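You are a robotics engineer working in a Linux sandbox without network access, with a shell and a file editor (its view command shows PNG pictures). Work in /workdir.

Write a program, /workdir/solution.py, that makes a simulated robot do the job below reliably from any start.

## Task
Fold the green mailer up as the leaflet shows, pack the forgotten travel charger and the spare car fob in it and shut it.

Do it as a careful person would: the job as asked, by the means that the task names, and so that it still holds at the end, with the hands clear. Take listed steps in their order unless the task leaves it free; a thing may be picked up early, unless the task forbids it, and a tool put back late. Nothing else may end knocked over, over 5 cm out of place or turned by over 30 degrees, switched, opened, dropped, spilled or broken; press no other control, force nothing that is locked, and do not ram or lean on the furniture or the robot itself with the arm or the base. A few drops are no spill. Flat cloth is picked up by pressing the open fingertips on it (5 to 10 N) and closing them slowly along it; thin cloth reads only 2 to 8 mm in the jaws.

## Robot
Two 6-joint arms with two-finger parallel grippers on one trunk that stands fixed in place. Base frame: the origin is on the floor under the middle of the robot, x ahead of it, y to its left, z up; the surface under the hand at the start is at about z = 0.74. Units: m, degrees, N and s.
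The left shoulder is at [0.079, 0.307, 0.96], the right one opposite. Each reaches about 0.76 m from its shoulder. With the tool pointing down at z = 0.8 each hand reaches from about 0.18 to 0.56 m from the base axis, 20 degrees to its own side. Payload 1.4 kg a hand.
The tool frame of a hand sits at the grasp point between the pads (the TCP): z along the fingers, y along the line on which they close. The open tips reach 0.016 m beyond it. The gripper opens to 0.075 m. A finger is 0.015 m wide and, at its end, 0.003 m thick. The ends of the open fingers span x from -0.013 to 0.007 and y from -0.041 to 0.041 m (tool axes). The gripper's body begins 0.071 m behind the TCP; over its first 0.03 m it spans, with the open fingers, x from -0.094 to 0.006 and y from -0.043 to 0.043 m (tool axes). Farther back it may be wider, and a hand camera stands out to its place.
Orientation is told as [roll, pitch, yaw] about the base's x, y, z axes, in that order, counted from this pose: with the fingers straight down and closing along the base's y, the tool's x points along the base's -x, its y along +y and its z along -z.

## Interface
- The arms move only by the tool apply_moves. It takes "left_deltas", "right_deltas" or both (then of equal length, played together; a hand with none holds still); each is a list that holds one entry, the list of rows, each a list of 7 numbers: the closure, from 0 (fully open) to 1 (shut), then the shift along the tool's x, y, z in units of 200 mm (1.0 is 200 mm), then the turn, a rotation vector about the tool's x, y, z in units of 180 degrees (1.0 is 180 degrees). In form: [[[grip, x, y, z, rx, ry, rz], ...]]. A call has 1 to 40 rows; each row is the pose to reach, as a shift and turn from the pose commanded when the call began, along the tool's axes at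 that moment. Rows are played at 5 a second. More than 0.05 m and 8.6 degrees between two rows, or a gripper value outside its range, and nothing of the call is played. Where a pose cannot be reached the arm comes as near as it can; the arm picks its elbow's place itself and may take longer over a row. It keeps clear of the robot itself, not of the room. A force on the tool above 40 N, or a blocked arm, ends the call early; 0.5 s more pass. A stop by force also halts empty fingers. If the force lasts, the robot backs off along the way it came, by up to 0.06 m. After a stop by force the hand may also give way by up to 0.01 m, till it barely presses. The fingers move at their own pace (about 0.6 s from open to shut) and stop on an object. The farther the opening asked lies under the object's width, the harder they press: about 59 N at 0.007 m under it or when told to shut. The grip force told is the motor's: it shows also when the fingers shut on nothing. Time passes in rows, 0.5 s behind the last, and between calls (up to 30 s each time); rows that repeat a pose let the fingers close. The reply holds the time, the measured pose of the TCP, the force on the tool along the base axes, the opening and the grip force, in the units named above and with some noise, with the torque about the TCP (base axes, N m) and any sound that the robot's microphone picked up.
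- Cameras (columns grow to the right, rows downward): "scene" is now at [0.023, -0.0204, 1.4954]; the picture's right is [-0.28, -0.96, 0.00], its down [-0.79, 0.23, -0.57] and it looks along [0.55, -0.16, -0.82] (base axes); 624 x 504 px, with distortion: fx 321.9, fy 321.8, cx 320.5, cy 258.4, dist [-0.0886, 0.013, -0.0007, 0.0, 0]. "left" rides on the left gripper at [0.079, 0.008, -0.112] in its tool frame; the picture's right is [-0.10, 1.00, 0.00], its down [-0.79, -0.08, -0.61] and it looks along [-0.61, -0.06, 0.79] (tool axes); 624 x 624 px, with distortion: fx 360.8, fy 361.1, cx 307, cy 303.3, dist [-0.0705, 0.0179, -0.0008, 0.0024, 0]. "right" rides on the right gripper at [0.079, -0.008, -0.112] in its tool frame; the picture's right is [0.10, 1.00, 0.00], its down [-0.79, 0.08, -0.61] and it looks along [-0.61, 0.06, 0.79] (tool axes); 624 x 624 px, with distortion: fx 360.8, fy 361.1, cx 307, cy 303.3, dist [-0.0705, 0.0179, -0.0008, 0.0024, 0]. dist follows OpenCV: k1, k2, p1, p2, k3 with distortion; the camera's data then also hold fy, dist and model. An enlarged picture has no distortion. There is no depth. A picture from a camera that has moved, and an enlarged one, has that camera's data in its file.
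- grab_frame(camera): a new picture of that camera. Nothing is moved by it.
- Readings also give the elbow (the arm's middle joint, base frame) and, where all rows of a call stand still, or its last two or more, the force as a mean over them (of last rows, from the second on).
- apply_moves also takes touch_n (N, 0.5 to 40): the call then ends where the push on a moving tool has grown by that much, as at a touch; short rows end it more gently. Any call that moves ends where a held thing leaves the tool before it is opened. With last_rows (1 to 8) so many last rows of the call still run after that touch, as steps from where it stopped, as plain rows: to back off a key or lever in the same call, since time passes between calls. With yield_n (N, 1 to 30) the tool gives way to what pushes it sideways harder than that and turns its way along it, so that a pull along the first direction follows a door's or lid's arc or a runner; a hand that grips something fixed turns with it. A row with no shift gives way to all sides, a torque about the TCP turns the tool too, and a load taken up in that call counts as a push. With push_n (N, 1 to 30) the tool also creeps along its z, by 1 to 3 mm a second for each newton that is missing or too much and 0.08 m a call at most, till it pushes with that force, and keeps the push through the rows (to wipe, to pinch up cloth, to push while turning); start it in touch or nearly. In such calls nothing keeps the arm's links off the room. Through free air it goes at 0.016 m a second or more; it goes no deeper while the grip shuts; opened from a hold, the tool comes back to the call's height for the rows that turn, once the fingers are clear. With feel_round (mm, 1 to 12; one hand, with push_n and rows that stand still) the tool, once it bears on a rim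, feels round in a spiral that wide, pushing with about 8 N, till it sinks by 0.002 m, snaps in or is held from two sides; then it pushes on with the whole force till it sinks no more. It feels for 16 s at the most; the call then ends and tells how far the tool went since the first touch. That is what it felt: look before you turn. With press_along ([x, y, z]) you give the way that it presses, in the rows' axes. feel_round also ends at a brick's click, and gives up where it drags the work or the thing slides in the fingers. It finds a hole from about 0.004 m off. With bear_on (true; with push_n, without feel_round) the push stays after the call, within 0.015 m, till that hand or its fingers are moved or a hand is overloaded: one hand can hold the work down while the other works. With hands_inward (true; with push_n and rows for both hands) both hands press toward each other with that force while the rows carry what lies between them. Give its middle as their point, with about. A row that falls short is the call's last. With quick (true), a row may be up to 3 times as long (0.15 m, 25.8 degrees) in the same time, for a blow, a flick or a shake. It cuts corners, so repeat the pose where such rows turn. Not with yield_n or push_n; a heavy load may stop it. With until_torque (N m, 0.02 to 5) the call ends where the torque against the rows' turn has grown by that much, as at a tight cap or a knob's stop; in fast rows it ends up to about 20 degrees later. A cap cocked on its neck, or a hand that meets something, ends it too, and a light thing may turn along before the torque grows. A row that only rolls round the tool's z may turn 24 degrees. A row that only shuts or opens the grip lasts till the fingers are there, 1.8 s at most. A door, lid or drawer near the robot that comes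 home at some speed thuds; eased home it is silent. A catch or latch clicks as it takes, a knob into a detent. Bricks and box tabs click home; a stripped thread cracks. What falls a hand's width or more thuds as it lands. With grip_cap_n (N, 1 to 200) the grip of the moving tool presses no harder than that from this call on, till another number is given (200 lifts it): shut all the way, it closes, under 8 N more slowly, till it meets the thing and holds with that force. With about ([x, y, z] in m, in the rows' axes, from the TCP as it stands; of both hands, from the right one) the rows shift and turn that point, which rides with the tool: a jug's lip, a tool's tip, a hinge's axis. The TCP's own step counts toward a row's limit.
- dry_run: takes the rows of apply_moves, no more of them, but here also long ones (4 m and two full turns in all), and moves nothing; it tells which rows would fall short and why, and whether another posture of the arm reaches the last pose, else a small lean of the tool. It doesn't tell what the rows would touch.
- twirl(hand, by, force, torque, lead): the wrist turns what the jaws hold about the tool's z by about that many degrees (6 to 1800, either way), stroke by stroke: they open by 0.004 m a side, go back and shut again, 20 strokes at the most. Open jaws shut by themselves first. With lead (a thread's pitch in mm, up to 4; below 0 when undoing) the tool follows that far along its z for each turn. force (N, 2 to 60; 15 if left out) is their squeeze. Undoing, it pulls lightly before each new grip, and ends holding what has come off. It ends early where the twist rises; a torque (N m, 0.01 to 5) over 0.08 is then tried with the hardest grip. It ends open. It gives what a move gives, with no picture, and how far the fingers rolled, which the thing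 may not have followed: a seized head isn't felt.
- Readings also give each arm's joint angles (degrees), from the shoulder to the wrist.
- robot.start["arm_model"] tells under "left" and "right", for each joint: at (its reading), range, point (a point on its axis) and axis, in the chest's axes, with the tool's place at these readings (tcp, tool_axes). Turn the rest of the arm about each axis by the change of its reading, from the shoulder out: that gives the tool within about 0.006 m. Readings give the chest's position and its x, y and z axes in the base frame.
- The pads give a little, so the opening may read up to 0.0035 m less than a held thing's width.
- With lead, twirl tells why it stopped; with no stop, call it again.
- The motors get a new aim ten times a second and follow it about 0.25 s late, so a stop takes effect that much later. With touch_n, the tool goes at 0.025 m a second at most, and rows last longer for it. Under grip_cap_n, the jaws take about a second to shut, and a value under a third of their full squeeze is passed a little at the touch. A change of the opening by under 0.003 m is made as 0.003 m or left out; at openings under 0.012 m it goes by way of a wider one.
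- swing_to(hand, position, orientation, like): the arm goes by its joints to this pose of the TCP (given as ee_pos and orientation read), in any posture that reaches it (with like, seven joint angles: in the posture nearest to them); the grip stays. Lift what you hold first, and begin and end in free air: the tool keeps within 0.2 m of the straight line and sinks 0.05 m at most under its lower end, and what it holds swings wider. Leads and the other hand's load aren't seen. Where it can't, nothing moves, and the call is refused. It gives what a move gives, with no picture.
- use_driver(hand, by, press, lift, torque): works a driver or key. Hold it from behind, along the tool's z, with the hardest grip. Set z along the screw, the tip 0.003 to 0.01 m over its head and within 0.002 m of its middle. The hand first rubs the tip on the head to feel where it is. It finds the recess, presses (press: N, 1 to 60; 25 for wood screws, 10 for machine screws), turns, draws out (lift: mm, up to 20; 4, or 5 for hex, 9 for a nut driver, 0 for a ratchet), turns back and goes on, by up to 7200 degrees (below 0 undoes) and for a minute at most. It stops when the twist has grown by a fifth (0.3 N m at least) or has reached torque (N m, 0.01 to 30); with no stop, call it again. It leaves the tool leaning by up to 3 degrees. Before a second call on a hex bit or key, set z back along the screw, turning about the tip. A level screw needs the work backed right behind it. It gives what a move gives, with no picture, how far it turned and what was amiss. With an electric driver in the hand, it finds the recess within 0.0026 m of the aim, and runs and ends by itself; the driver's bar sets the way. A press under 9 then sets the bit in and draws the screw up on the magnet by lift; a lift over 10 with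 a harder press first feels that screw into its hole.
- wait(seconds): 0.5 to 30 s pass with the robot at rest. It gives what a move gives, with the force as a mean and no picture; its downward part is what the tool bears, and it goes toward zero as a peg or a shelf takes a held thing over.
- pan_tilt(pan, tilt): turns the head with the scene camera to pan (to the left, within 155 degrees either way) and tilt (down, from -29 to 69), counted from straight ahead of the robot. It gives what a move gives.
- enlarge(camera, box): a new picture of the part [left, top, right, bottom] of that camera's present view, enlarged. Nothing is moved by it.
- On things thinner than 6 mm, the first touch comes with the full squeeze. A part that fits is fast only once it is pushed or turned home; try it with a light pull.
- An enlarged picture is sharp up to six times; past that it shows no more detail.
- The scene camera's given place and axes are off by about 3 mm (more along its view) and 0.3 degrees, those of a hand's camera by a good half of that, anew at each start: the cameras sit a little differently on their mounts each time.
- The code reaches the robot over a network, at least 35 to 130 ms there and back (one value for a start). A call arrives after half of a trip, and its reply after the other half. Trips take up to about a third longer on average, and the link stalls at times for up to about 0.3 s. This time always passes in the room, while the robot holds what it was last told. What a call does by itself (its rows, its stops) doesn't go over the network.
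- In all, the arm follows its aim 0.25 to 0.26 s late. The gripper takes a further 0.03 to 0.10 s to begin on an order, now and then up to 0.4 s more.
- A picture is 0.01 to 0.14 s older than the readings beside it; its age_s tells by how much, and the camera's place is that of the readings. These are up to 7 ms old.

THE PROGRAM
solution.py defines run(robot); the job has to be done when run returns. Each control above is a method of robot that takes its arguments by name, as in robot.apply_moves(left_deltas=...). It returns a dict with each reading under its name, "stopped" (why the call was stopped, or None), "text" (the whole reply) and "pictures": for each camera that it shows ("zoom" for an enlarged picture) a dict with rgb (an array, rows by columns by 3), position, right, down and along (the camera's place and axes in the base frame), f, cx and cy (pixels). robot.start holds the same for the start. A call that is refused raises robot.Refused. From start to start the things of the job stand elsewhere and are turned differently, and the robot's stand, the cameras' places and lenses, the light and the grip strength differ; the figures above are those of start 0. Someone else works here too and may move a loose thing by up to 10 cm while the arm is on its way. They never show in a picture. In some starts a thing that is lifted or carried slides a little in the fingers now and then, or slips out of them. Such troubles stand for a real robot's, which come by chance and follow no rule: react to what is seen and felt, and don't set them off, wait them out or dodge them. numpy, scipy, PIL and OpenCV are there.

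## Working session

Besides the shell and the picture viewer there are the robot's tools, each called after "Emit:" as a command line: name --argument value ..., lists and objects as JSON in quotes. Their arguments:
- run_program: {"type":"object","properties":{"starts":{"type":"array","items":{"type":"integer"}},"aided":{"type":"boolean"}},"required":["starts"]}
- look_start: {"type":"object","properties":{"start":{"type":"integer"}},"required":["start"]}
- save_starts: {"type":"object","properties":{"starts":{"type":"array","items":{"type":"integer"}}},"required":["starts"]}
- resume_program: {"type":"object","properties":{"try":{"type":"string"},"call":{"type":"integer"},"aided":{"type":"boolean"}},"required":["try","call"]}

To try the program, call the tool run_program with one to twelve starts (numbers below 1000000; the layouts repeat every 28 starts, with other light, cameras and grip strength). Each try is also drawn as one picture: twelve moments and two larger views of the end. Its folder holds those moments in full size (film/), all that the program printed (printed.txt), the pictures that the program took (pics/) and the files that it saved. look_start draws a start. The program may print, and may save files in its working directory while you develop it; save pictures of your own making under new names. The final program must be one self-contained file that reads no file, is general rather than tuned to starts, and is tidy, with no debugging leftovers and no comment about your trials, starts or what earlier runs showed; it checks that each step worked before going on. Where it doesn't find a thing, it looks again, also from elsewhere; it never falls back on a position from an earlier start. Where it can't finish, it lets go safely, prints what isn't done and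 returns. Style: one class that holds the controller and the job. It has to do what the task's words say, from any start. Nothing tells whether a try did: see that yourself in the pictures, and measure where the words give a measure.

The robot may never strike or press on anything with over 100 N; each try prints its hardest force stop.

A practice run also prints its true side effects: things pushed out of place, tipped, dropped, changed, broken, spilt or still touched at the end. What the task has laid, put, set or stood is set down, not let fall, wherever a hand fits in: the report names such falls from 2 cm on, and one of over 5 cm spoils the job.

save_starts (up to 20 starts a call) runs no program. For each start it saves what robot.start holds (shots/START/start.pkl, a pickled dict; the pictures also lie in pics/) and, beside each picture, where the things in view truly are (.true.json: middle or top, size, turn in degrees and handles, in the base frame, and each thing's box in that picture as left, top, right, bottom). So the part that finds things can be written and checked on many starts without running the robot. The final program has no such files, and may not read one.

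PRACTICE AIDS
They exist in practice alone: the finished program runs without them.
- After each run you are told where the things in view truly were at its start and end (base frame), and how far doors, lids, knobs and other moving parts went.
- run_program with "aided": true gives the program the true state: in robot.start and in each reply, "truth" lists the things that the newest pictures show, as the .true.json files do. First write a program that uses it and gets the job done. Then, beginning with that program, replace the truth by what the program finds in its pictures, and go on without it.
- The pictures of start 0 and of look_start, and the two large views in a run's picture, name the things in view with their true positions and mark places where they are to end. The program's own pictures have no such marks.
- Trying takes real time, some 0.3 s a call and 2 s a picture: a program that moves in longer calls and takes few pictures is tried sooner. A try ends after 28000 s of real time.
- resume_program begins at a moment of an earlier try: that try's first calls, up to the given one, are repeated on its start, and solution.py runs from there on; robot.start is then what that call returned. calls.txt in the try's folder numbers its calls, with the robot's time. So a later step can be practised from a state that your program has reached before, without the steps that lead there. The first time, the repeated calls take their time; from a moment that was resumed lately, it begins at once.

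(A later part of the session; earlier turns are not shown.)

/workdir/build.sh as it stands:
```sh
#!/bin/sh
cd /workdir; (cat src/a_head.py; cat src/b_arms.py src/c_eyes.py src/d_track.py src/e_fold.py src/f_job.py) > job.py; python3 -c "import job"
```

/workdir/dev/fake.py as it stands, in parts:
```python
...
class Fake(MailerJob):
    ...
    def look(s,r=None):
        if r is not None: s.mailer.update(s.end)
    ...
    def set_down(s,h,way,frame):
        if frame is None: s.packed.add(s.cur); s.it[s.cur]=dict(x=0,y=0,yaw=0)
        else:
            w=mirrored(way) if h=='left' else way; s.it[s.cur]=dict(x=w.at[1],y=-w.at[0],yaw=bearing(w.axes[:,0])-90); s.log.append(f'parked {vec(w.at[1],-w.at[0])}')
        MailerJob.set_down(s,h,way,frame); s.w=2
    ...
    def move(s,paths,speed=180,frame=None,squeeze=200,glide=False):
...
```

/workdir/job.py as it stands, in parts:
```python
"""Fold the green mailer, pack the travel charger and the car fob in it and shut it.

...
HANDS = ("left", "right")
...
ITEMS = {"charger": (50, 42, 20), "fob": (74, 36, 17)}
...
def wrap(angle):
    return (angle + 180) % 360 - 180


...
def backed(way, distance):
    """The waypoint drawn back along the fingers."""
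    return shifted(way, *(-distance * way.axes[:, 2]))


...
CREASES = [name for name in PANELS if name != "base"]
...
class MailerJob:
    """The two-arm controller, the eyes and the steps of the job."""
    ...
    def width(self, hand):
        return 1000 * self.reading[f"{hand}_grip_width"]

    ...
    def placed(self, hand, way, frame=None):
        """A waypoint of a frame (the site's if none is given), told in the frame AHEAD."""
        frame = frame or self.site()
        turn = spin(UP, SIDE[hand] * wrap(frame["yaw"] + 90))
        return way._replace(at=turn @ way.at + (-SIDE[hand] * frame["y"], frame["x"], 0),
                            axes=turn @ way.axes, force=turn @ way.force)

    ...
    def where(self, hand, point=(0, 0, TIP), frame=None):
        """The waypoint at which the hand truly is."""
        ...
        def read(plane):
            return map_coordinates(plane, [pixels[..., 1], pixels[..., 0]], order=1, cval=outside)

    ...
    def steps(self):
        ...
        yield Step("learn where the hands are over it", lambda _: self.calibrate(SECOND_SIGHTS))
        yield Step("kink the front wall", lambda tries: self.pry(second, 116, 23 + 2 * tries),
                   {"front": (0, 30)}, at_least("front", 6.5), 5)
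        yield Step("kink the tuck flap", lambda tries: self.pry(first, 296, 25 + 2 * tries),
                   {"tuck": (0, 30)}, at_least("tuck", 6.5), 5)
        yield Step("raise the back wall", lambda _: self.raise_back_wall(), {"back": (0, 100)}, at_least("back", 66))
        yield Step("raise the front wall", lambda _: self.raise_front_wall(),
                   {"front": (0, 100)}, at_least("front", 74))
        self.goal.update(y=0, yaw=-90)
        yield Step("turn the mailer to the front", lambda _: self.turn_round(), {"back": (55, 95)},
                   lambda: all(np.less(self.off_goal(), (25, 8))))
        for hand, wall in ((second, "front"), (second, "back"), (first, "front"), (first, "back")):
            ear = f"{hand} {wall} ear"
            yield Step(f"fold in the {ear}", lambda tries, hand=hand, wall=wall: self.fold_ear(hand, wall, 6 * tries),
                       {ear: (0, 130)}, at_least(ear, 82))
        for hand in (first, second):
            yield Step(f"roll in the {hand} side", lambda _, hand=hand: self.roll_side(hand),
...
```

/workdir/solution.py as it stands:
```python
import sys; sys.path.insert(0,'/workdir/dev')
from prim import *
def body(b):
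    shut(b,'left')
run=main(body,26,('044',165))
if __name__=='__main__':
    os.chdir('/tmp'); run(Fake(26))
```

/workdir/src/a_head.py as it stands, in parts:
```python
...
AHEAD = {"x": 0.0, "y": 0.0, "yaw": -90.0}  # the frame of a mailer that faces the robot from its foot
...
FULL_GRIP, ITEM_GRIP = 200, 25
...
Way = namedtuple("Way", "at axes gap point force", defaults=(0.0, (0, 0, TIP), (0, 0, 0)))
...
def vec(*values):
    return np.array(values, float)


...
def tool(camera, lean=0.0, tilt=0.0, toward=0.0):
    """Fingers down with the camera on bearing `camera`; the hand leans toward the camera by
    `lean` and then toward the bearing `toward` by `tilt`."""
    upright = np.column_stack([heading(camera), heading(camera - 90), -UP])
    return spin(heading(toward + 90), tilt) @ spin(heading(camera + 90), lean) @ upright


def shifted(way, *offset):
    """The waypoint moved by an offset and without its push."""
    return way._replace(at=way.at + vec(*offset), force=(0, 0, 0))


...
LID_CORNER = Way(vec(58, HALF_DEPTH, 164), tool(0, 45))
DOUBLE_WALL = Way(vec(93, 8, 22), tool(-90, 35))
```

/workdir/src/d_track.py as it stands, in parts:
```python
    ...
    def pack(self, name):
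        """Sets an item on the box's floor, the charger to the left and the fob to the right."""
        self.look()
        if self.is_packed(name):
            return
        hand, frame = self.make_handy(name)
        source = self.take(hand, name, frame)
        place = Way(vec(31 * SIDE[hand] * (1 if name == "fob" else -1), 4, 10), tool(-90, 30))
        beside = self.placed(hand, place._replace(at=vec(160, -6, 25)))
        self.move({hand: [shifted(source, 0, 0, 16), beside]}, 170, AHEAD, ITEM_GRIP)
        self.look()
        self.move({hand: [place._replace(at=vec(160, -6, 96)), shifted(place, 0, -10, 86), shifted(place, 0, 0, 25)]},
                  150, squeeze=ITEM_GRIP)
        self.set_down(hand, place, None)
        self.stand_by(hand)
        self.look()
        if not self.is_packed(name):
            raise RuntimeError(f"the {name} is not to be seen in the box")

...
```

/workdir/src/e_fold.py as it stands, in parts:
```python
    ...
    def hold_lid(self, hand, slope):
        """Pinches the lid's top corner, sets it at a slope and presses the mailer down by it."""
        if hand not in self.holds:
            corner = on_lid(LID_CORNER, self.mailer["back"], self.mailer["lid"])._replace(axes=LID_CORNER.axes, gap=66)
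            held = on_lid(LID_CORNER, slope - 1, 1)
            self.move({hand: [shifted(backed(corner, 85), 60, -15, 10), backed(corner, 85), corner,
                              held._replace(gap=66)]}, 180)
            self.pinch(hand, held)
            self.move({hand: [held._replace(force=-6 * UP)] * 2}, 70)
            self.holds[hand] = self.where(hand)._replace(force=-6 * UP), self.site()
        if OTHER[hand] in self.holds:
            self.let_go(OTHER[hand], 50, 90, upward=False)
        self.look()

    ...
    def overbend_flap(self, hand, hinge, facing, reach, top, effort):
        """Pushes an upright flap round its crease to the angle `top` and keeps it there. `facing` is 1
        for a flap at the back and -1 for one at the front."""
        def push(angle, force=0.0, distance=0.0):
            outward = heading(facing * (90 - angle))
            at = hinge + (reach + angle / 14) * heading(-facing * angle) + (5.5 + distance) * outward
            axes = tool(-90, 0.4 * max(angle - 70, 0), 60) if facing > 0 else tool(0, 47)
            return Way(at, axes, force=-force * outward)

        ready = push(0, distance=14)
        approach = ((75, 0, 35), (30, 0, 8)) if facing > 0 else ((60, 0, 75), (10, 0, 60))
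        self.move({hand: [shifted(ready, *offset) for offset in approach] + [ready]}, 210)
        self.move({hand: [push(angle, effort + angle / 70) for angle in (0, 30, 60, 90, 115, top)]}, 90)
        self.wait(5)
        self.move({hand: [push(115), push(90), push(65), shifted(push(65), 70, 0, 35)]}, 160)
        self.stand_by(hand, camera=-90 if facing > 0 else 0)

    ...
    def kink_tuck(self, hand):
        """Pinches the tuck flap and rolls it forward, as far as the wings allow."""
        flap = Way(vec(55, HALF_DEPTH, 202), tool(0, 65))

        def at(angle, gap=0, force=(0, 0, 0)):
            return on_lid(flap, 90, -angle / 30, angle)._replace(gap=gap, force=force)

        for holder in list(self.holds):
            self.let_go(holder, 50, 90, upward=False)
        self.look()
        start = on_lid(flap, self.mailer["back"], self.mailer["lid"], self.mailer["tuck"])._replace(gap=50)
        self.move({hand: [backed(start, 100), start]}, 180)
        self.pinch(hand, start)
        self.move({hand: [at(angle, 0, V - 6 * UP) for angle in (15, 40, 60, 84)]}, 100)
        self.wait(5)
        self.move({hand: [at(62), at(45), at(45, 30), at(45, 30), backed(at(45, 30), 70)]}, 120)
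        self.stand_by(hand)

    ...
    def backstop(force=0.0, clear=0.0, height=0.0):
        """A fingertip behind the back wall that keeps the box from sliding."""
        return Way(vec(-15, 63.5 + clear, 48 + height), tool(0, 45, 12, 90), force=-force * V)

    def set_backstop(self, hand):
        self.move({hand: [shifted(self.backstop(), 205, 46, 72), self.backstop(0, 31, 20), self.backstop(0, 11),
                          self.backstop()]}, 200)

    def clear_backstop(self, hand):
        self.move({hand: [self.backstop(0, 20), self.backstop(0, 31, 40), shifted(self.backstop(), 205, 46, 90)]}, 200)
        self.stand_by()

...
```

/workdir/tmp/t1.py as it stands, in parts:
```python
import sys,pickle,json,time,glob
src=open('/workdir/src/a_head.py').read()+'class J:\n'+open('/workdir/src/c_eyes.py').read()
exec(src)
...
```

```bash
cd /workdir; python3 - <<'E'
s=open('/workdir/src/e_fold.py').read()
s=s.replace('''        self.move({hand: [shifted(self.backstop(), 205, 46, 72), self.backstop(0, 31, 20), self.backstop(0, 11),
                          self.backstop()]}, 200)''','''        self.move({hand: [BEHIND_BOX, self.backstop(0, 31, 20), self.backstop(0, 11), self.backstop()]}, 200)''')
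s=s.replace("shifted(self.backstop(), 205, 46, 90)]","BEHIND_BOX]")
open('/workdir/src/e_fold.py','w').write(s)
s=open('/workdir/src/a_head.py').read()
s=s.replace('''DOUBLE_WALL = Way(vec(93, 8, 22), tool(-90, 35))
''','''DOUBLE_WALL = Way(vec(93, 8, 22), tool(-90, 35))
BEHIND_BOX = Way(vec(160, 100, 120), tool(0, 45))
''')
open('/workdir/src/a_head.py','w').write(s)
s=open('/workdir/src/d_track.py').read()
old=s[s.index('        beside = self.placed('):s.index('        self.set_down(hand, place, None)')]
new='''        lifted, beside = shifted(source, 0, 0, 16), self.placed(hand, place._replace(at=vec(240, -25, 25)))
        aside = shifted(lifted, max(beside.at[0] - lifted.at[0], 0), 0, 0)
        self.move({hand: [lifted, aside, beside]}, 170, AHEAD, ITEM_GRIP)
        self.look()
        self.move({hand: [place._replace(at=vec(160, -12, 25)), place._replace(at=vec(145, -8, 96)),
                          shifted(place, 0, -10, 86), shifted(place, 0, 0, 25)]}, 150, squeeze=ITEM_GRIP)
'''
s=s.replace(old,new); open('/workdir/src/d_track.py','w').write(s)
E
./build.sh; time (python3 dev/fake.py 0,1,2,3,4,5,6,7,8,9,10,11,12,13 > tmp/f1.txt 2>&1 & python3 dev/fake.py 14,15,16,17,18,19,20,21,22,23,24,25,26,27 > tmp/f2.txt 2>&1; wait); cat tmp/f1.txt tmp/f2.txt | grep -v "is folded" | grep -v "r:table/body [5-7]@\|l:table/body [5-7]@" | grep -v "arms tip/fin [12]"
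```

```text
0 t470 edge 288.0 758.0 (9, 'raise the back wall', 6) ['take charger l (30, 0)', 'parked [556. 276.]', 'take charger l ()', 'take fob r ()']
  1 clear the charger out of the way [3/8] l:leaflet -16@7
  1 clear the charger out of the way [4/1] l:leaflet 8@0
  1 clear the charger out of the way [5/10] l:leaflet 8@0
1 t469 edge 332.0 802.0 (5, 'fold in the left front ear', 1) ['take charger l (45, 15)', 'parked [616. 252.]', 'take charger l ()', 'take fob r ()']
  2 raise the front wall [7/13] arms fin/tip 20@12
  2 raise the front wall [8/7] arms fin/tip 25@0
2 t475 edge 188.0 665 (9, 'raise the back wall', 6) ['take charger l (30, 0)', 'parked [556. 276.]', 'take charger l ()', 'take fob r ()']
  3 clear the charger out of the way [3/8] l:plate 11@0
3 t476 edge 236.0 706.0 (8, 'raise the back wall', 6) ['take charger l (30, 0)', 'parked [556. 276.]', 'take fob r (30, 0)', 'parked [ 364. -480.]', 'take charger l ()', 'take fob r ()']
4 t481 edge 240.0 710.0 (9, 'raise the back wall', 6) ['take charger l (30, 0)', 'parked [556. 276.]', 'take fob r (30, 0)', 'parked [ 412. -480.]', 'take charger l ()', 'take fob r ()']
5 t480 edge 196.0 666.0 (9, 'raise the back wall', 6) ['take charger l (30, 0)', 'parked [556. 276.]', 'take fob r (30, 0)', 'parked [ 424. -480.]', 'take charger l ()', 'take fob r ()']
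  6 raise the front wall [7/13] arms fin/tip 20@12
  6 raise the front wall [8/7] arms fin/tip 25@0
6 t481 edge 192.0 665 (9, 'raise the back wall', 6) ['take charger l (30, 0)', 'parked [556. 276.]', 'take fob r (30, 0)', 'parked [ 556. -372.]', 'take charger l ()', 'take fob r ()']
  7 raise the front wall [7/13] arms fin/tip 20@12
  7 raise the front wall [8/7] arms fin/tip 25@0
7 t469 edge 240.0 710.0 (9, 'raise the back wall', 6) ['take charger l (30, 0)', 'parked [556. 300.]', 'take charger l ()', 'take fob r ()']
8 t480 edge 336.0 806.0 (4, 'fold in the left front ear', 1) ['take charger l (30, 0)', 'parked [592. 360.]', 'take fob r (30, 0)', 'parked [ 592. -312.]', 'take charger l ()', 'take fob r ()']
9 t476 edge 280.0 750.0 (6, 'clear the charger out of the way', 2) ['take charger l (30, 0)', 'parked [556. 300.]', 'take fob r (30, 0)', 'parked [ 556. -288.]', 'take charger l ()', 'take fob r ()']
  10 raise the front wall [7/13] arms fin/tip 20@12
  10 raise the front wall [8/7] arms fin/tip 25@0
10 t479 edge 300.0 770.0 (9, 'raise the back wall', 6) ['take charger l (30, 0)', 'parked [556. 336.]', 'take fob r (30, 0)', 'parked [ 556. -276.]', 'take charger l ()', 'take fob r ()']
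  11 raise the front wall [7/13] arms fin/tip 20@12
  11 raise the front wall [8/7] arms fin/tip 25@0
11 t469 edge 232.0 702.0 (9, 'raise the back wall', 6) ['take charger l (30, 0)', 'parked [556. 276.]', 'take charger l ()', 'take fob r ()']
12 t462 edge 244.0 714.0 (9, 'raise the back wall', 6) ['take charger l (30, 0)', 'parked [556. 276.]', 'take charger l ()', 'take fob r ()']
  13 clear the charger out of the way [3/8] l:plate 15@5
  13 raise the front wall [7/13] arms fin/tip 20@12
  13 raise the front wall [8/7] arms fin/tip 25@0
13 t474 edge 196.0 666.0 (9, 'raise the back wall', 6) ['take charger l (10, 30)', 'parked [556. 372.]', 'take fob r (30, 0)', 'parked [ 556. -336.]', 'take charger l ()', 'take fob r ()']
  14 bend the right wing [6/15] r:IK 1@8
14 t469 edge 340.0 810.0 (3, 'fold in the left front ear', 1) ['take charger l (30, 0)', 'parked [592. 360.]', 'take charger l ()', 'take fob r ()']
  15 raise the front wall [7/13] arms fin/tip 20@12
  15 raise the front wall [8/7] arms fin/tip 25@0
15 t491 edge 196.0 666.0 (9, 'raise the back wall', 6) ['take charger l (30, 0)', 'parked [556. 276.]', 'take fob r (30, 15)', 'parked [ 508. -516.]', 'take charger l ()', 'take fob r ()']
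  16 raise the front wall [7/13] arms fin/tip 20@12
  16 raise the front wall [8/7] arms fin/tip 25@0
16 t481 edge 236.0 706.0 (9, 'raise the back wall', 6) ['take charger l (30, 0)', 'parked [556. 276.]', 'take fob r (30, 0)', 'parked [ 508. -468.]', 'take charger l ()', 'take fob r ()']
  17 clear the charger out of the way [3/8] l:leaflet 12@7
17 t490 edge 332.0 802.0 (5, 'fold in the left front ear', 1) ['take charger l (45, 15)', 'parked [616. 252.]', 'take fob r (30, -15)', 'parked [ 532. -468.]', 'take charger l ()', 'take fob r ()']
  18 raise the front wall [7/13] arms fin/tip 20@12
  18 raise the front wall [8/7] arms fin/tip 25@0
18 t469 edge 236.0 706.0 (9, 'raise the back wall', 6) ['take charger l (30, 0)', 'parked [556. 348.]', 'take charger l ()', 'take fob r ()']
  19 raise the front wall [7/13] arms fin/tip 20@12
  19 raise the front wall [8/7] arms fin/tip 25@0
19 t453 edge 240.0 710.0 (9, 'raise the back wall', 6) ['take charger l ()', 'take fob r ()']
20 t473 edge 332.0 802.0 (5, 'fold in the left front ear', 1) ['take charger l (30, 0)', 'parked [592. 276.]', 'take charger l ()', 'take fob r ()']
21 t467 edge 236.0 706.0 (9, 'raise the back wall', 6) ['take charger l (30, 0)', 'parked [556. 276.]', 'take charger l ()', 'take fob r ()']
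22 t482 edge 284.0 754.0 (9, 'raise the back wall', 6) ['take charger l (30, 0)', 'parked [556. 312.]', 'take fob r (30, 0)', 'parked [ 556. -360.]', 'take charger l ()', 'take fob r ()']
23 t480 edge 284.0 754.0 (9, 'raise the back wall', 6) ['take charger l (30, 0)', 'parked [556. 276.]', 'take fob r (30, 0)', 'parked [ 556. -360.]', 'take charger l ()', 'take fob r ()']
  24 raise the front wall [7/13] arms fin/tip 20@12
  24 raise the front wall [8/7] arms fin/tip 25@0
24 t483 edge 336.0 806.0 (4, 'fold in the right front ear', 1) ['take charger l (30, 0)', 'parked [592. 276.]', 'take fob r (45, 15)', 'parked [ 592. -420.]', 'take charger l ()', 'take fob r ()']
25 t466 edge 236.0 706.0 (9, 'raise the back wall', 6) ['take charger l (30, 0)', 'parked [556. 336.]', 'take charger l ()', 'take fob r ()']
26 t459 edge 192.0 665 (9, 'raise the back wall', 6) ['take fob r (30, 0)', 'parked [ 556. -336.]', 'take charger l ()', 'take fob r ()']
  27 raise the front wall [7/13] arms fin/tip 20@12
  27 raise the front wall [8/7] arms fin/tip 25@0
27 t467 edge 192.0 665 (9, 'raise the back wall', 6) ['take charger l (30, 0)', 'parked [556. 336.]', 'take charger l ()', 'take fob r ()']
real	1m18.656s
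user	2m23.305s
sys	0m0.336s
```

```bash
cd /workdir; python3 - <<'E'
s=open('/workdir/src/e_fold.py').read()
s=s.replace("shifted(backed(corner, 85), 60, -15, 10), backed(corner, 85), corner,","shifted(backed(held, 85), 50, 0, 0)._replace(gap=66), backed(corner, 80), corner,")
s=s.replace('''        self.move({hand: [shifted(ready, *offset) for offset in approach] + [ready]}, 210)
''','''        path = [Way(vec(270, -15, 175), tool(-90, 10))] * (facing > 0)
        self.move({hand: path + [shifted(ready, *offset) for offset in approach] + [ready]}, 210)
''')
open('/workdir/src/e_fold.py','w').write(s)
s=open('/workdir/src/f_job.py').read()
s=s.replace("self.goal.update(y=0, yaw=-90)","self.goal = dict(AHEAD, x=np.clip(self.front_edge + 62, 385, 400))")
open('/workdir/src/f_job.py','w').write(s)
E
cat > dev/wrap.py <<'E'


# ---------------- dev wrapper
import pickle,time,glob,traceback
np.set_printoptions(precision=1,suppress=True,linewidth=220)
TN={'front wall':'front','back wall':'back','lid':'lid','tuck flap':'tuck'}
for _h in HANDS: TN.update({f'{_h} front ear':f'{_h} front ear',f'{_h} back ear':f'{_h} back ear',f'{_h} lid wing':f'{_h} wing',f'{_h} outer wall':f'{_h} outer',f'{_h} wall top':f'{_h} rim',f'{_h} inner wall':f'{_h} inner'})
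def short(n): return ''.join(w[0] for w in n.split()).upper()
class Done(BaseException): pass
class Dev(MailerJob):
    def __init__(s,robot,resume=None,until=None):
        s.f=open('log.txt','w',buffering=1); s.n=0; s.t0=time.time(); s.truth={}; s.items={}; s.meta=[]; s.until=until; s.skip=None; s.shown={}
        if resume:
            d=pickle.load(open(glob.glob(f'/workdir/runs/{resume[0]}_*/state_{resume[1]}.pkl')[0],'rb')); s.skip=d.pop('what'); s.__dict__.update(d); s.robot=robot
        else: MailerJob.__init__(s,robot)
        s.note(robot.start)
    def say(s,*a): print(f"[{s.n} t{s.reading['t']:.0f}]",*a,file=s.f)
    def note(s,r):
        for t in r.get('truth') or []:
            if t['name']=='green mailer': s.truth.update(x=1000*t['centre'][0],y=1000*t['centre'][1],yaw=t['yaw'],tilt=t['tilt'])
            elif t['name'][13:] in TN: s.truth[TN[t['name'][13:]]]=t['now']
            elif t['name'].split()[-1] in ITEMS: s.items[t['name'].split()[-1]]=vec(1000*t['centre'][0],1000*t['centre'][1],t['yaw'],1000*t['centre'][2]-740)
    def call(s,name,**kw):
        s.n+=1; r=MailerJob.call(s,name,**kw); s.note(r)
        for x in r.get('text','').split('\n'):
            if any(w in x for w in('reach','heard','stopped')): s.say('  !!',x)
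        return r
    def changes(s):
        o=''
        for k,v in s.truth.items():
            if abs(v-s.shown.get(k,0))>=1.5: o+=f' {short(k) if k in CREASES else k}{v:.0f}'; s.shown[k]=v
        return o
    def move(s,paths,speed=180,frame=None,squeeze=200,glide=False):
        try: MailerJob.move(s,paths,speed,frame,squeeze,glide)
        finally:
            o=''
            for h,p in paths.items():
                w=s.where(h,p[-1].point,frame); i=lambda v:str(np.round(v).astype(int).tolist()).replace(' ','')
                o+=f" {h[0]}{i(p[-1].at)} e{i(w.at-p[-1].at)} F{i(s.reading[h+'_ft_force'])}"+(f' w{s.width(h):.1f}' if abs(s.width(h)-p[-1].gap)>1.5 else '')
            s.say(o,'|',s.changes())
    def report(s,tag):
        m,t=s.mailer,s.truth
        o=' '.join(f"{k}{m[k]:.0f}({wrap(m[k]-t.get(k,m[k])):+.1f})" for k in('x','y','yaw'))
        s.say(tag,o,' '.join(f"{short(k)}{m[k]:.0f}({m[k]-t.get(k,m[k]):+.0f})" for k in CREASES if k not in s.fixed and (abs(m[k])>3 or abs(t.get(k,0))>3)))
    def look(s,ranges=None):
        before=dict(s.mailer); t=time.process_time()
        try: MailerJob.look(s,ranges)
        finally: s.meta.append(dict(n=s.n,before=before,ranges=ranges,fixed=set(s.fixed),truth=dict(s.truth),after=dict(s.mailer),wood=dict(s.wood))); s.report(f'LOOK({time.process_time()-t:.1f}s)')
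    def relocate(s): MailerJob.relocate(s); s.report('RELOCATE')
    def read_table(s,v): MailerJob.read_table(s,v); s.say('table',s.front_edge,s.back_limit)
    def fit_item(s,v,n,m):
        f,q=MailerJob.fit_item(s,v,n,m); p=vec(*f.values()); d=p-s.items.get(n,np.r_[p,0])[:3]; d[2]=(d[2]+90)%180-90; s.say('item',n,p,'err',d,f'{q:.2f}'); return f,q
    def sight_blank(s,h):
        k=len(s.sightings[h]); MailerJob.sight_blank(s,h)
        if len(s.sightings[h])==k: s.say('no sighting',h)
    def fit_errors(s,h):
        m=MailerJob.fit_errors(s,h); s.last_fit=getattr(s,'last_fit',{}); s.last_fit[h]=(s.errors[h].copy(),m); return m
    def calibrate(s,p):
        try: MailerJob.calibrate(s,p)
        finally:
            for h,(e,m) in getattr(s,'last_fit',{}).items(): s.say('cal',h,e,'misfit',m)
    def feel_table(s,h,w):
        z=s.errors[h][8]; MailerJob.feel_table(s,h,w); s.say('  table dz %.1f'%(s.errors[h][8]-z))
    def is_packed(s,n): r=MailerJob.is_packed(s,n); s.say('packed?',n,r,s.items.get(n)); return r
    def survey(s):
        if not s.skip: MailerJob.survey(s)
    def withdraw(s): s.say('WITHDRAW'); traceback.print_exc(limit=-3,file=s.f) if __import__('sys').exc_info()[0] else 0; MailerJob.withdraw(s)
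    def attempt(s,step):
        if s.skip and step.what!=s.skip: return
        s.skip=None
        pickle.dump(dict({k:v for k,v in s.__dict__.items() if k not in('robot','f','t0','meta','until','skip')},what=step.what),open(f'state_{s.n}.pkl','wb'))
        s.say(f'=== {step.what} (wall {time.time()-s.t0:.0f})')
        if s.until and step.what.startswith(s.until): raise Done
        MailerJob.attempt(s,step)
def run(robot):
    j=Dev(robot,**OPTIONS)
    try: j.run()
    except Done: pass
    finally: pickle.dump(j.meta,open('meta.pkl','wb')); j.say('END',j.truth,j.items,'wall %.0f'%(time.time()-j.t0))
E
cat > mkdev.sh <<'E'
#!/bin/sh
cd /workdir; ./build.sh && (cat job.py dev/wrap.py; echo "OPTIONS=dict($1)") > solution.py; python3 -c "import solution"
E
chmod +x mkdev.sh; ./mkdev.sh "until='turn the flat'"; python3 dev/fake.py 14
```

```text
  14 raise the front wall [7/13] arms tip/fin 19@12
  14 raise the front wall [8/7] arms tip/fin 24@0
The mailer is folded, packed and shut.
14 t475 edge 340.0 810.0 (9, 'raise the back wall', 6) ['take charger l (30, 0)', 'parked [592. 360.]', 'take charger l ()', 'take fob r ()']
```

Emit:
run_program --starts '[4,17,24,13]' --aided true

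```text
start 4: the program ran to its end; ended at 84 s after 70 calls; force stops 0; side effects: none; picture: runs/049_start4/film.png
truly, at the start (base frame, m): green mailer middle [0.38, -0.023, 0.741], turned -94.0 degrees; forgotten travel charger middle [0.517, 0.191, 0.75], turned -83.0 degrees; green mailer inside top [0.384, -0.023, 0.743], turned -94.0 degrees; spare car fob middle [0.415, -0.405, 0.748], turned -149.0 degrees; green mailer right inner wall middle [0.367, -0.226, 0.741], turned to 0.0 degrees (shut 90.0, open 0.0); green mailer right wall top middle [0.37, -0.19, 0.741], turned to 0.0 degrees (shut 90.0, open 0.0); green mailer right outer wall middle [0.372, -0.153, 0.741], turned to -0.0 degrees (shut 90.0, open 0.0); green mailer right front ear middle [0.283, -0.136, 0.741], turned to -0.0 degrees (shut 90.0, open 0.0); green mailer right back ear middle [0.462, -0.147, 0.741], turned to 0.0 degrees (shut 90.0, open 0.0); green mailer front wall middle [0.29, -0.017, 0.741], turned to 0.0 degrees (shut 90.0, open 0.0); green mailer right lid wing middle [0.553, -0.144, 0.741], turned to 0.0 degrees (shut 90.0, open 0.0); green mailer back wall middle [0.471, -0.029, 0.741], turned to -0.0 degrees (shut 90.0, open 0.0); green mailer left inner wall middle [0.393, 0.18, 0.741], turned to 0.0 degrees (shut 90.0, open 0.0); green mailer lid middle [0.56, -0.035, 0.741], turned to -0.0 degrees (shut 90.0, open 0.0); green mailer left wall top middle [0.391, 0.143, 0.741], turned to 0.0 degrees (shut 90.0, open 0.0); green mailer left front ear middle [0.298, 0.101, 0.741], turned to -0.0 degrees (shut 90.0, open 0.0)
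truly, at the end (base frame, m): green mailer middle [0.38, -0.023, 0.741], turned -94.0 degrees; forgotten travel charger middle [0.557, 0.272, 0.75], turned -5.0 degrees; green mailer inside top [0.384, -0.023, 0.743], turned -94.0 degrees; spare car fob middle [0.41, -0.475, 0.748], turned 151.0 degrees; green mailer right inner wall middle [0.367, -0.226, 0.741], turned to 0.0 degrees (shut 90.0, open 0.0); green mailer right wall top middle [0.37, -0.19, 0.741], turned to 0.0 degrees (shut 90.0, open 0.0); green mailer left inner wall middle [0.393, 0.18, 0.741], turned to 0.0 degrees (shut 90.0, open 0.0); green mailer right outer wall middle [0.372, -0.153, 0.741], turned to -0.0 degrees (shut 90.0, open 0.0); green mailer right front ear middle [0.283, -0.136, 0.741], turned to -0.0 degrees (shut 90.0, open 0.0); green mailer left wall top middle [0.391, 0.143, 0.741], turned to 0.0 degrees (shut 90.0, open 0.0); green mailer right back ear middle [0.462, -0.147, 0.741], turned to 0.0 degrees (shut 90.0, open 0.0); green mailer left front ear middle [0.298, 0.101, 0.741], turned to -0.0 degrees (shut 90.0, open 0.0); green mailer left outer wall middle [0.388, 0.107, 0.741], turned to -0.0 degrees (shut 90.0, open 0.0)
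truly, parts that move: green mailer right inner wall turns from 90 (shut) to 0 (open) degrees: 0 at the start, 0 to 0 on the way, 0 at the end; green mailer right wall top turns from 90 (shut) to 0 (open) degrees: 0 at the start, 0 to 0 on the way, 0 at the end; green mailer right outer wall turns from 90 (shut) to 0 (open) degrees: -0 at the start, -0 to -0 on the way, -0 at the end; green mailer right front ear turns from 90 (shut) to 0 (open) degrees: -0 at the start, -0 to -0 on the way, -0 at the end; green mailer right back ear turns from 90 (shut) to 0 (open) degrees: 0 at the start, 0 to 0 on the way, 0 at the end; green mailer front wall turns from 90 (shut) to 0 (open) degrees: 0 at the start, 0 to 0 on the way, 0 at the end; green mailer right lid wing turns from 90 (shut) to 0 (open) degrees: 0 at the start, 0 to 0 on the way, 0 at the end; green mailer back wall turns from 90 (shut) to 0 (open) degrees: -0 at the start, -0 to -0 on the way, -0 at the end
clear the fob out of the way: a move was cut short: stopped in row 9 (right hand): the held thing left the tool; the commanded pose is now the measured one

start 17: the program ran to its end; ended at 77 s after 63 calls; force stops 0; side effects: none; picture: runs/049_start17/film.png
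truly, at the start (base frame, m): green mailer middle [0.456, -0.157, 0.741], turned -103.0 degrees; forgotten travel charger middle [0.638, 0.025, 0.75], turned 28.0 degrees; green mailer inside top [0.46, -0.158, 0.743], turned -103.0 degrees; spare car fob middle [0.55, -0.478, 0.748], turned 73.0 degrees; green mailer right inner wall middle [0.409, -0.354, 0.741], turned to 0.0 degrees (shut 90.0, open 0.0); green mailer right wall top middle [0.418, -0.319, 0.741], turned to 0.0 degrees (shut 90.0, open 0.0); green mailer right front ear middle [0.341, -0.251, 0.741], turned to -0.0 degrees (shut 90.0, open 0.0); green mailer right outer wall middle [0.426, -0.283, 0.741], turned to -0.0 degrees (shut 90.0, open 0.0); green mailer left inner wall middle [0.503, 0.041, 0.741], turned to 0.0 degrees (shut 90.0, open 0.0)
truly, at the end (base frame, m): green mailer middle [0.456, -0.157, 0.741], turned -103.0 degrees; forgotten travel charger middle [0.638, 0.025, 0.75], turned 28.0 degrees; green mailer inside top [0.46, -0.158, 0.743], turned -103.0 degrees; spare car fob middle [0.55, -0.478, 0.748], turned 73.0 degrees; green mailer right inner wall middle [0.409, -0.354, 0.741], turned to 0.0 degrees (shut 90.0, open 0.0); green mailer right wall top middle [0.418, -0.319, 0.741], turned to 0.0 degrees (shut 90.0, open 0.0); green mailer right front ear middle [0.341, -0.251, 0.741], turned to -0.0 degrees (shut 90.0, open 0.0); green mailer right outer wall middle [0.426, -0.283, 0.741], turned to -0.0 degrees (shut 90.0, open 0.0); green mailer right back ear middle [0.516, -0.293, 0.741], turned to 0.0 degrees (shut 90.0, open 0.0); green mailer front wall middle [0.368, -0.136, 0.741], turned to 0.0 degrees (shut 90.0, open 0.0); green mailer right lid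 wing middle [0.606, -0.305, 0.741], turned to 0.0 degrees (shut 90.0, open 0.0)
truly, parts that move: green mailer right inner wall turns from 90 (shut) to 0 (open) degrees: 0 at the start, 0 to 0 on the way, 0 at the end; green mailer right wall top turns from 90 (shut) to 0 (open) degrees: 0 at the start, 0 to 0 on the way, 0 at the end; green mailer right front ear turns from 90 (shut) to 0 (open) degrees: -0 at the start, -0 to -0 on the way, -0 at the end; green mailer right outer wall turns from 90 (shut) to 0 (open) degrees: -0 at the start, -0 to -0 on the way, -0 at the end; green mailer left inner wall turns from 90 (shut) to 0 (open) degrees: 0 at the start, 0 to 0 on the way, 0 at the end; green mailer right back ear turns from 90 (shut) to 0 (open) degrees: 0 at the start, 0 to 0 on the way, 0 at the end; green mailer front wall turns from 90 (shut) to 0 (open) degrees: 0 at the start, 0 to 0 on the way, 0 at the end; green mailer right lid wing turns from 90 (shut) to 0 (open) degrees: 0 at the start, 0 to 0 on the way, 0 at the end
clear the charger out of the way: the charger is no longer where it can be taken
clear the charger out of the way: the charger is no longer where it can be taken
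clear the charger out of the way: the charger is no longer where it can be taken
Not done: clear the charger out of the way and all after it (it did not work in several tries).

start 24: the program ran to its end; ended at 69 s after 55 calls; force stops 0; side effects: none; picture: runs/049_start24/film.png
truly, at the start (base frame, m): green mailer middle [0.464, -0.147, 0.741], turned -64.0 degrees; forgotten travel charger middle [0.503, 0.228, 0.75], turned 48.0 degrees; green mailer inside top [0.467, -0.145, 0.743], turned -64.0 degrees; spare car fob middle [0.68, -0.392, 0.748], turned -72.0 degrees; green mailer front wall middle [0.382, -0.187, 0.741], turned to 0.0 degrees (shut 90.0, open 0.0); green mailer right front ear middle [0.436, -0.293, 0.741], turned to -0.0 degrees (shut 90.0, open 0.0); green mailer left front ear middle [0.331, -0.081, 0.741], turned to -0.0 degrees (shut 90.0, open 0.0); green mailer right outer wall middle [0.521, -0.264, 0.741], turned to -0.0 degrees (shut 90.0, open 0.0); green mailer right wall top middle [0.538, -0.297, 0.741], turned to 0.0 degrees (shut 90.0, open 0.0); green mailer left outer wall middle [0.406, -0.031, 0.741], turned to -0.0 degrees (shut 90.0, open 0.0); green mailer right inner wall middle [0.554, -0.329, 0.741], turned to 0.0 degrees (shut 90.0, open 0.0); green mailer left wall top middle [0.39, 0.002, 0.741], turned to 0.0 degrees (shut 90.0, open 0.0); green mailer back wall middle [0.545, -0.107, 0.741], turned to -0.0 degrees (shut 90.0, open 0.0); green mailer right back ear middle [0.596, -0.214, 0.741], turned to 0.0 degrees (shut 90.0, open 0.0); green mailer left inner wall middle [0.373, 0.035, 0.741], turned to 0.0 degrees (shut 90.0, open 0.0); green mailer left back ear middle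 [0.491, -0.001, 0.741], turned to 0.0 degrees (shut 90.0, open 0.0)
truly, at the end (base frame, m): green mailer middle [0.464, -0.147, 0.741], turned -64.0 degrees; forgotten travel charger middle [0.583, 0.273, 0.75], turned -4.0 degrees; green mailer inside top [0.467, -0.145, 0.743], turned -64.0 degrees; spare car fob middle [0.597, -0.42, 0.748], turned -15.0 degrees; green mailer right front ear middle [0.436, -0.293, 0.741], turned to -0.0 degrees (shut 90.0, open 0.0); green mailer right inner wall middle [0.554, -0.329, 0.741], turned to 0.0 degrees (shut 90.0, open 0.0); green mailer right wall top middle [0.538, -0.297, 0.741], turned to 0.0 degrees (shut 90.0, open 0.0); green mailer front wall middle [0.382, -0.187, 0.741], turned to 0.0 degrees (shut 90.0, open 0.0); green mailer right outer wall middle [0.521, -0.264, 0.741], turned to -0.0 degrees (shut 90.0, open 0.0)
truly, parts that move: green mailer front wall turns from 90 (shut) to 0 (open) degrees: 0 at the start, 0 to 0 on the way, 0 at the end; green mailer right front ear turns from 90 (shut) to 0 (open) degrees: -0 at the start, -0 to -0 on the way, -0 at the end; green mailer left front ear turns from 90 (shut) to 0 (open) degrees: -0 at the start, -0 to -0 on the way, -0 at the end; green mailer right outer wall turns from 90 (shut) to 0 (open) degrees: -0 at the start, -0 to -0 on the way, -0 at the end; green mailer right wall top turns from 90 (shut) to 0 (open) degrees: 0 at the start, 0 to 0 on the way, 0 at the end; green mailer left outer wall turns from 90 (shut) to 0 (open) degrees: -0 at the start, -0 to -0 on the way, -0 at the end; green mailer right inner wall turns from 90 (shut) to 0 (open) degrees: 0 at the start, 0 to 0 on the way, 0 at the end; green mailer left wall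 top turns from 90 (shut) to 0 (open) degrees: 0 at the start, 0 to 0 on the way, 0 at the end

start 13: the program ran to its end; ended at 77 s after 61 calls; force stops 0; side effects: none; picture: runs/049_start13/film.png
truly, at the start (base frame, m): green mailer middle [0.448, 0.016, 0.741], turned -12.0 degrees; forgotten travel charger middle [0.268, 0.414, 0.75], turned -12.0 degrees; green mailer inside top [0.449, 0.02, 0.743], turned -12.0 degrees; spare car fob middle [0.528, -0.344, 0.748], turned -66.0 degrees; green mailer left back ear middle [0.35, 0.128, 0.741], turned to 0.0 degrees (shut 90.0, open 0.0); green mailer left wall top middle [0.284, 0.05, 0.741], turned to 0.0 degrees (shut 90.0, open 0.0); green mailer left outer wall middle [0.321, 0.043, 0.741], turned to -0.0 degrees (shut 90.0, open 0.0); green mailer left inner wall middle [0.249, 0.057, 0.741], turned to 0.0 degrees (shut 90.0, open 0.0); green mailer left lid wing middle [0.377, 0.215, 0.741], turned to 0.0 degrees (shut 90.0, open 0.0); green mailer back wall middle [0.466, 0.106, 0.741], turned to -0.0 degrees (shut 90.0, open 0.0); green mailer left front ear middle [0.314, -0.048, 0.741], turned to -0.0 degrees (shut 90.0, open 0.0); green mailer lid middle [0.484, 0.193, 0.741], turned to -0.0 degrees (shut 90.0, open 0.0); green mailer tuck flap middle [0.502, 0.277, 0.741], turned to -0.0 degrees (shut 90.0, open 0.0); green mailer front wall middle [0.43, -0.073, 0.741], turned to 0.0 degrees (shut 90.0, open 0.0); green mailer right back ear middle [0.582, 0.08, 0.741], turned to 0.0 degrees (shut 90.0, open 0.0); green mailer right lid wing middle [0.592, 0.171, 0.741], turned to 0.0 degrees (shut 90.0, open 0.0)
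truly, at the end (base frame, m): green mailer middle [0.448, 0.016, 0.741], turned -12.0 degrees; forgotten travel charger middle [0.346, 0.469, 0.75], turned 34.0 degrees; green mailer inside top [0.449, 0.02, 0.743], turned -12.0 degrees; spare car fob middle [0.551, -0.335, 0.748], turned -4.0 degrees; green mailer left lid wing middle [0.377, 0.215, 0.741], turned to 0.0 degrees (shut 90.0, open 0.0); green mailer tuck flap middle [0.502, 0.277, 0.741], turned to -0.0 degrees (shut 90.0, open 0.0); green mailer lid middle [0.484, 0.193, 0.741], turned to -0.0 degrees (shut 90.0, open 0.0); green mailer left back ear middle [0.35, 0.128, 0.741], turned to 0.0 degrees (shut 90.0, open 0.0)
truly, parts that move: green mailer left back ear turns from 90 (shut) to 0 (open) degrees: 0 at the start, 0 to 0 on the way, 0 at the end; green mailer left wall top turns from 90 (shut) to 0 (open) degrees: 0 at the start, 0 to 0 on the way, 0 at the end; green mailer left outer wall turns from 90 (shut) to 0 (open) degrees: -0 at the start, -0 to -0 on the way, -0 at the end; green mailer left inner wall turns from 90 (shut) to 0 (open) degrees: 0 at the start, 0 to 0 on the way, 0 at the end; green mailer left lid wing turns from 90 (shut) to 0 (open) degrees: 0 at the start, 0 to 0 on the way, 0 at the end; green mailer back wall turns from 90 (shut) to 0 (open) degrees: -0 at the start, -0 to -0 on the way, -0 at the end; green mailer left front ear turns from 90 (shut) to 0 (open) degrees: -0 at the start, -0 to -0 on the way, -0 at the end; green mailer lid turns from 90 (shut) to 0 (open) degrees: -0 at the start, -0 to -0 on the way, -0 at the end
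clear the charger out of the way: the charger is no longer where it can be taken
```

```bash
cd /workdir; for k in 4 17 24 13; do echo "##### $k"; grep -v "^\[[0-9]* t[0-9]*\]  [lr]\[\|File \|^    \|Traceback" runs/049_start$k/log.txt | cut -c1-230; done; ls -la --time-style=full-iso runs/049*/log.txt
```

```text
##### 4
[5 t3] LOOK(0.2s) x380(+0.3) y-23(-0.0) yaw-94(+0.5) 
[5 t3] table 240.0 728.0
[5 t3] === learn where the hands truly are (wall 13)
[21 t29] cal left [-0.2  0.4  0.3  5.6  0.8  0.3 21.7  0.3  0.4  0.3 -1.3 -1.4  0.  -0.   0. ] misfit [0.8 0.3 0.6 0.7 0.4]
[21 t29] cal right [-0.2 -1.5  0.6 -1.3  0.3  1.4 -7.8  0.8 -1.5  3.8  0.5 -1.2 -0.  -0.1 -0. ] misfit [0.6 0.6 0.2 0.5 0.6]
[22 t29] LOOK(0.3s) x380(+0.4) y-23(+0.0) yaw-94(+0.5) 
[22 t29] === clear the charger out of the way (wall 84)
[25 t31] item charger [518.6 192.  -81.5] err [1.6 1.  1.5] 0.88
[26 t31] item charger [ 607.7 -715.4  -30. ] err [  90.7 -906.4   53. ] 0.49
[27 t31] item charger [ 855.4 -723.2    7. ] err [ 338.4 -914.2  -90. ] 0.60
[29 t35] item charger [516.1 193.  -81.5] err [-0.9  2.   1.5] 0.89
[29 t35] item charger [516.1 192.8 -82.5] err [-0.9  1.8  0.5] 0.89
[37 t49] item charger [560.3 275.2   0. ] err [3.3 3.2 5. ] 0.80
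[38 t49] item charger [ 610.2 -715.7  -36. ] err [  53.2 -987.7  -31. ] 0.48
[39 t49] item charger [ 853.6 -723.     0. ] err [ 296.6 -995.     5. ] 0.59
[40 t49] LOOK(0.3s) x380(+0.4) y-23(+0.0) yaw-94(+0.5) 
[40 t49] === clear the fob out of the way (wall 139)
[43 t51] item fob [ 415.6 -403.6   30. ] err [ 0.6  1.4 -1. ] 0.90
[45 t54] item fob [ 414.6 -407.9   28.5] err [-0.4 -2.9 -2.5] 0.80
[45 t54] item fob [ 416.6 -404.8   32. ] err [1.6 0.2 1. ] 0.83
[48 t62]   !! stopped in row 9 (right hand): the held thing left the tool; the commanded pose is now the measured one
[48 t62] WITHDRAW
RuntimeError: a move was cut short: stopped in row 9 (right hand): the held thing left the tool; the commanded pose is now the measured one
[54 t67] LOOK(0.2s) x380(+0.4) y-23(+0.1) yaw-94(+0.5) 
[57 t68] item fob [ 415.8 -452.7  -13. ] err [-0.2  3.3 -1. ] 0.86
[58 t68] item fob [224.  531.3   0. ] err [-192.   987.3   12. ] 0.33
[60 t71] item fob [ 416.5 -454.9   -9.5] err [0.5 1.1 2.5] 0.78
[60 t71] item fob [ 416.5 -454.8   -8.5] err [0.5 1.2 3.5] 0.78
[68 t83] item fob [ 410.  -472.1  -30. ] err [-0.   2.9 -1. ] 0.85
[69 t83] item fob [225.8 531.2   0. ] err [-184.2 1006.2   29. ] 0.33
[70 t83] LOOK(0.3s) x380(+0.4) y-23(+0.0) yaw-94(+0.5) 
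[70 t83] === turn the flat mailer sideways (wall 218)
[70 t83] END {'x': 380.0, 'y': -23.0, 'yaw': -94.0, 'tilt': 0, 'right inner': 0.0, 'right rim': 0.0, 'right outer': -0.0, 'right front ear': -0.0, 'right back ear': 0.0, 'front': 0.0, 'right wing': 0.0, 'back': -0.0, 'left inner':
##### 17
[5 t2] LOOK(0.3s) x454(-1.8) y-153(+3.7) yaw-104(-0.7) RBE-4(-4) RO-3(-3)
[5 t2] table 336.0 832.0
[5 t2] === learn where the hands truly are (wall 12)
[21 t29] cal left [ 0.4  0.   0.7 -0.2  2.  -2.3  2.1 -2.7  2.9 -0.2  0.1  0.1 -0.  -0.   0. ] misfit [0.8 0.6 0.6 0.4 0.7]
[21 t29] cal right [-0.9 -0.2  0.2  0.5 -2.2  2.2  0.8  0.1 -1.7  0.2  0.5 -0.4 -0.1 -0.  -0. ] misfit [0.4 0.5 0.3 0.6 0.4]
[22 t29] LOOK(0.2s) x454(-1.9) y-153(+3.8) yaw-104(-0.7) RBE-4(-4)
[22 t29] === clear the charger out of the way (wall 85)
[25 t31] item charger [640.9  26.1  22.5] err [ 2.9  1.1 -5.5] 0.75
[26 t31] item charger [869.4  90.8   2. ] err [231.4  65.8 -26. ] 0.54
[27 t31] item charger [ 864.2 -156.2   -7.5] err [ 226.2 -181.2  -35.5] 0.50
[29 t36] item charger [655.2  29.1 -69. ] err [17.2  4.1 83. ] 0.72
[29 t36] item charger [658.9  29.2 -66.5] err [20.9  4.2 85.5] 0.72
[29 t36] WITHDRAW
RuntimeError: the charger is no longer where it can be taken
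[35 t45] LOOK(0.3s) x454(-1.7) y-153(+3.7) yaw-104(-0.7) RBE-4(-4) RO-3(-3)
[38 t46] item charger [640.4  26.1  22.5] err [ 2.4  1.1 -5.5] 0.75
[39 t46] item charger [870.  91.   3.] err [232.  66. -25.] 0.54
[40 t46] item charger [ 864.3 -156.4   -7.5] err [ 226.3 -181.4  -35.5] 0.50
[42 t51] item charger [658.4  30.4 -74. ] err [20.4  5.4 78. ] 0.73
[42 t51] item charger [659.8  29.5 -68.5] err [21.8  4.5 83.5] 0.73
[42 t51] WITHDRAW
RuntimeError: the charger is no longer where it can be taken
[48 t60] LOOK(0.3s) x454(-1.7) y-153(+3.6) yaw-104(-0.7) RBE-4(-4) RO-3(-3)
[51 t61] item charger [640.4  26.1  22.5] err [ 2.4  1.1 -5.5] 0.75
[52 t61] item charger [868.9  89.5  15. ] err [230.9  64.5 -13. ] 0.53
[53 t61] item charger [ 864.3 -156.4   -7.5] err [ 226.3 -181.4  -35.5] 0.50
[55 t66] item charger [659.7  29.1 -73. ] err [21.7  4.1 79. ] 0.73
[55 t66] item charger [660.6  28.1 -67.5] err [22.6  3.1 84.5] 0.73
[55 t66] WITHDRAW
RuntimeError: the charger is no longer where it can be taken
[61 t75] LOOK(0.2s) x454(-1.7) y-153(+3.6) yaw-104(-0.7) RBE-4(-4) RO-3(-3)
[61 t75] WITHDRAW
RuntimeError: it did not work in several tries
[63 t77] END {'x': 456.0, 'y': -157.0, 'yaw': -103.0, 'tilt': 0, 'right inner': 0.0, 'right rim': 0.0, 'right front ear': -0.0, 'right outer': -0.0, 'left inner': 0.0, 'right back ear': 0.0, 'front': 0.0, 'right wing': 0.0, 'left 
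##### 24
[5 t3] LOOK(0.3s) x463(-0.6) y-145(+2.4) yaw-63(+0.6) 
[5 t3] table 336.0 840.0
[5 t3] === learn where the hands truly are (wall 13)
[21 t30] cal left [-1.3 -0.1  0.4  0.1 -2.8  2.4 -1.1  4.7  1.1  0.2 -0.7 -0.8  0.1  0.   0. ] misfit [0.3 0.4 0.4 0.5 0.4]
[21 t30] cal right [ 0.7 -0.7  0.7  0.5  1.5 -4.7  3.9  3.9 -0.8  0.1  1.  -0.  -0.1  0.  -0.1] misfit [0.2 0.5 0.7 0.5 0.6]
[22 t30] LOOK(0.3s) x463(-0.6) y-145(+2.4) yaw-63(+0.6) 
[22 t30] === clear the charger out of the way (wall 82)
[25 t32] item charger [862.    0.4   7.5] err [ 359.  -227.6  -40.5] 0.53
[26 t32] item charger [505.2 233.6  42. ] err [ 2.2  5.6 -6. ] 0.76
[27 t32] item charger [ 860.7 -129.4   50. ] err [ 357.7 -357.4    2. ] 0.51
[29 t35] item charger [510.2 236.9 -45. ] err [ 7.2  8.9 87. ] 0.75
[29 t35] item charger [507.1 238.6  47. ] err [ 4.1 10.6 -1. ] 0.76
[37 t48] item charger [862.2   0.4   7.5] err [ 279.2 -272.6   11.5] 0.54
[38 t48] item charger [590.5 280.    0. ] err [7.5 7.  4. ] 0.73
[39 t48] item charger [ 860.8 -130.1   46. ] err [ 277.8 -403.1   50. ] 0.51
[40 t48] LOOK(0.2s) x463(-0.6) y-145(+2.5) yaw-63(+0.6) 
[40 t48] === clear the fob out of the way (wall 132)
[43 t50] item fob [ 681.2 -387.9  -67.5] err [1.2 4.1 4.5] 0.84
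[44 t50] item fob [ 447.2 -715.1  -12. ] err [-232.8 -323.1   60. ] 0.59
[46 t54] item fob [ 685.2 -385.9  -72. ] err [5.2 6.1 0. ] 0.84
[46 t54] item fob [ 696.3 -382.9  -45.5] err [16.3  9.1 26.5] 0.61
[54 t68] item fob [ 598.  -416.5  -16. ] err [ 1.   3.5 -1. ] 0.84
[55 t68] LOOK(0.3s) x463(-0.6) y-145(+2.4) yaw-63(+0.6) 
[55 t68] === turn the flat mailer sideways (wall 181)
[55 t68] END {'x': 464.0, 'y': -147.0, 'yaw': -64.0, 'tilt': 0, 'front': 0.0, 'right front ear': -0.0, 'left front ear': -0.0, 'right outer': -0.0, 'right rim': 0.0, 'left outer': -0.0, 'right inner': 0.0, 'left rim': 0.0, 'back':
##### 13
[5 t4] LOOK(0.3s) x454(+5.9) y18(+2.5) yaw-11(+0.6) 
[5 t4] table 200.0 692.0
[5 t4] === learn where the hands truly are (wall 14)
[21 t31] cal left [-0.5  0.2 -0.2  0.7 -0.3 -0.8  4.9  1.9  1.1  0.7 -0.2 -0.3 -0.   0.   0. ] misfit [0.2 0.6 0.4 0.7 0.4]
[21 t31] cal right [ 0.2  0.1 -0.2 -1.1  0.6  0.5  0.4 -0.7 -0.8 -1.8  0.3 -0.1 -0.   0.2 -0. ] misfit [0.2 1.  0.5 0.4 0.4]
[22 t31] LOOK(0.2s) x454(+6.0) y18(+2.5) yaw-11(+0.6) 
[22 t31] === clear the charger out of the way (wall 87)
[25 t33] item charger [273.1 415.4 -15. ] err [ 5.1  1.4 -3. ] 0.78
[27 t35] item charger [271.9 419.9 -14. ] err [ 3.9  5.9 -2. ] 0.85
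[27 t35] item charger [272.3 419.8 -13. ] err [ 4.3  5.8 -1. ] 0.85
[27 t35] WITHDRAW
RuntimeError: the charger is no longer where it can be taken
[33 t41] LOOK(0.3s) x454(+5.9) y18(+2.5) yaw-11(+0.6) 
[36 t43] item charger [273.  415.6 -16. ] err [ 5.   1.6 -4. ] 0.78
[38 t46] item charger [272.5 420.6 -10.5] err [4.5 6.6 1.5] 0.85
[38 t46] item charger [271.8 419.9 -15. ] err [ 3.8  5.9 -3. ] 0.85
[46 t58] item charger [352.5 472.8  37.5] err [6.5 3.8 3.5] 0.77
[47 t58] LOOK(0.2s) x454(+5.9) y18(+2.5) yaw-11(+0.6) 
[47 t58] === clear the fob out of the way (wall 152)
[50 t60] item fob [ 534.4 -339.8  -62.5] err [6.4 4.2 3.5] 0.84
[52 t63] item fob [ 534.4 -338.8  -68. ] err [ 6.4  5.2 -2. ] 0.86
[52 t63] item fob [ 536.5 -338.7  -61.5] err [8.5 5.3 4.5] 0.82
[60 t76] item fob [ 556.  -330.1   -5.5] err [ 5.   4.9 -1.5] 0.85
[61 t76] LOOK(0.3s) x454(+5.9) y18(+2.5) yaw-11(+0.6) 
[61 t76] === turn the flat mailer sideways (wall 195)
[61 t76] END {'x': 448.0, 'y': 16.0, 'yaw': -12.0, 'tilt': 0, 'left back ear': 0.0, 'left rim': 0.0, 'left outer': -0.0, 'left inner': 0.0, 'left wing': 0.0, 'back': -0.0, 'left front ear': -0.0, 'lid': -0.0, 'tuck': -0.0, 'front'
-rw-r--r-- 1 agent agent 4150 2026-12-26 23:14:50.910919131 +0000 runs/049_start13/log.txt
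-rw-r--r-- 1 agent agent 5240 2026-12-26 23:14:50.996019172 +0000 runs/049_start17/log.txt
-rw-r--r-- 1 agent agent 3609 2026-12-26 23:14:36.894485726 +0000 runs/049_start24/log.txt
-rw-r--r-- 1 agent agent 4893 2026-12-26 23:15:13.930731446 +0000 runs/049_start4/log.txt
```

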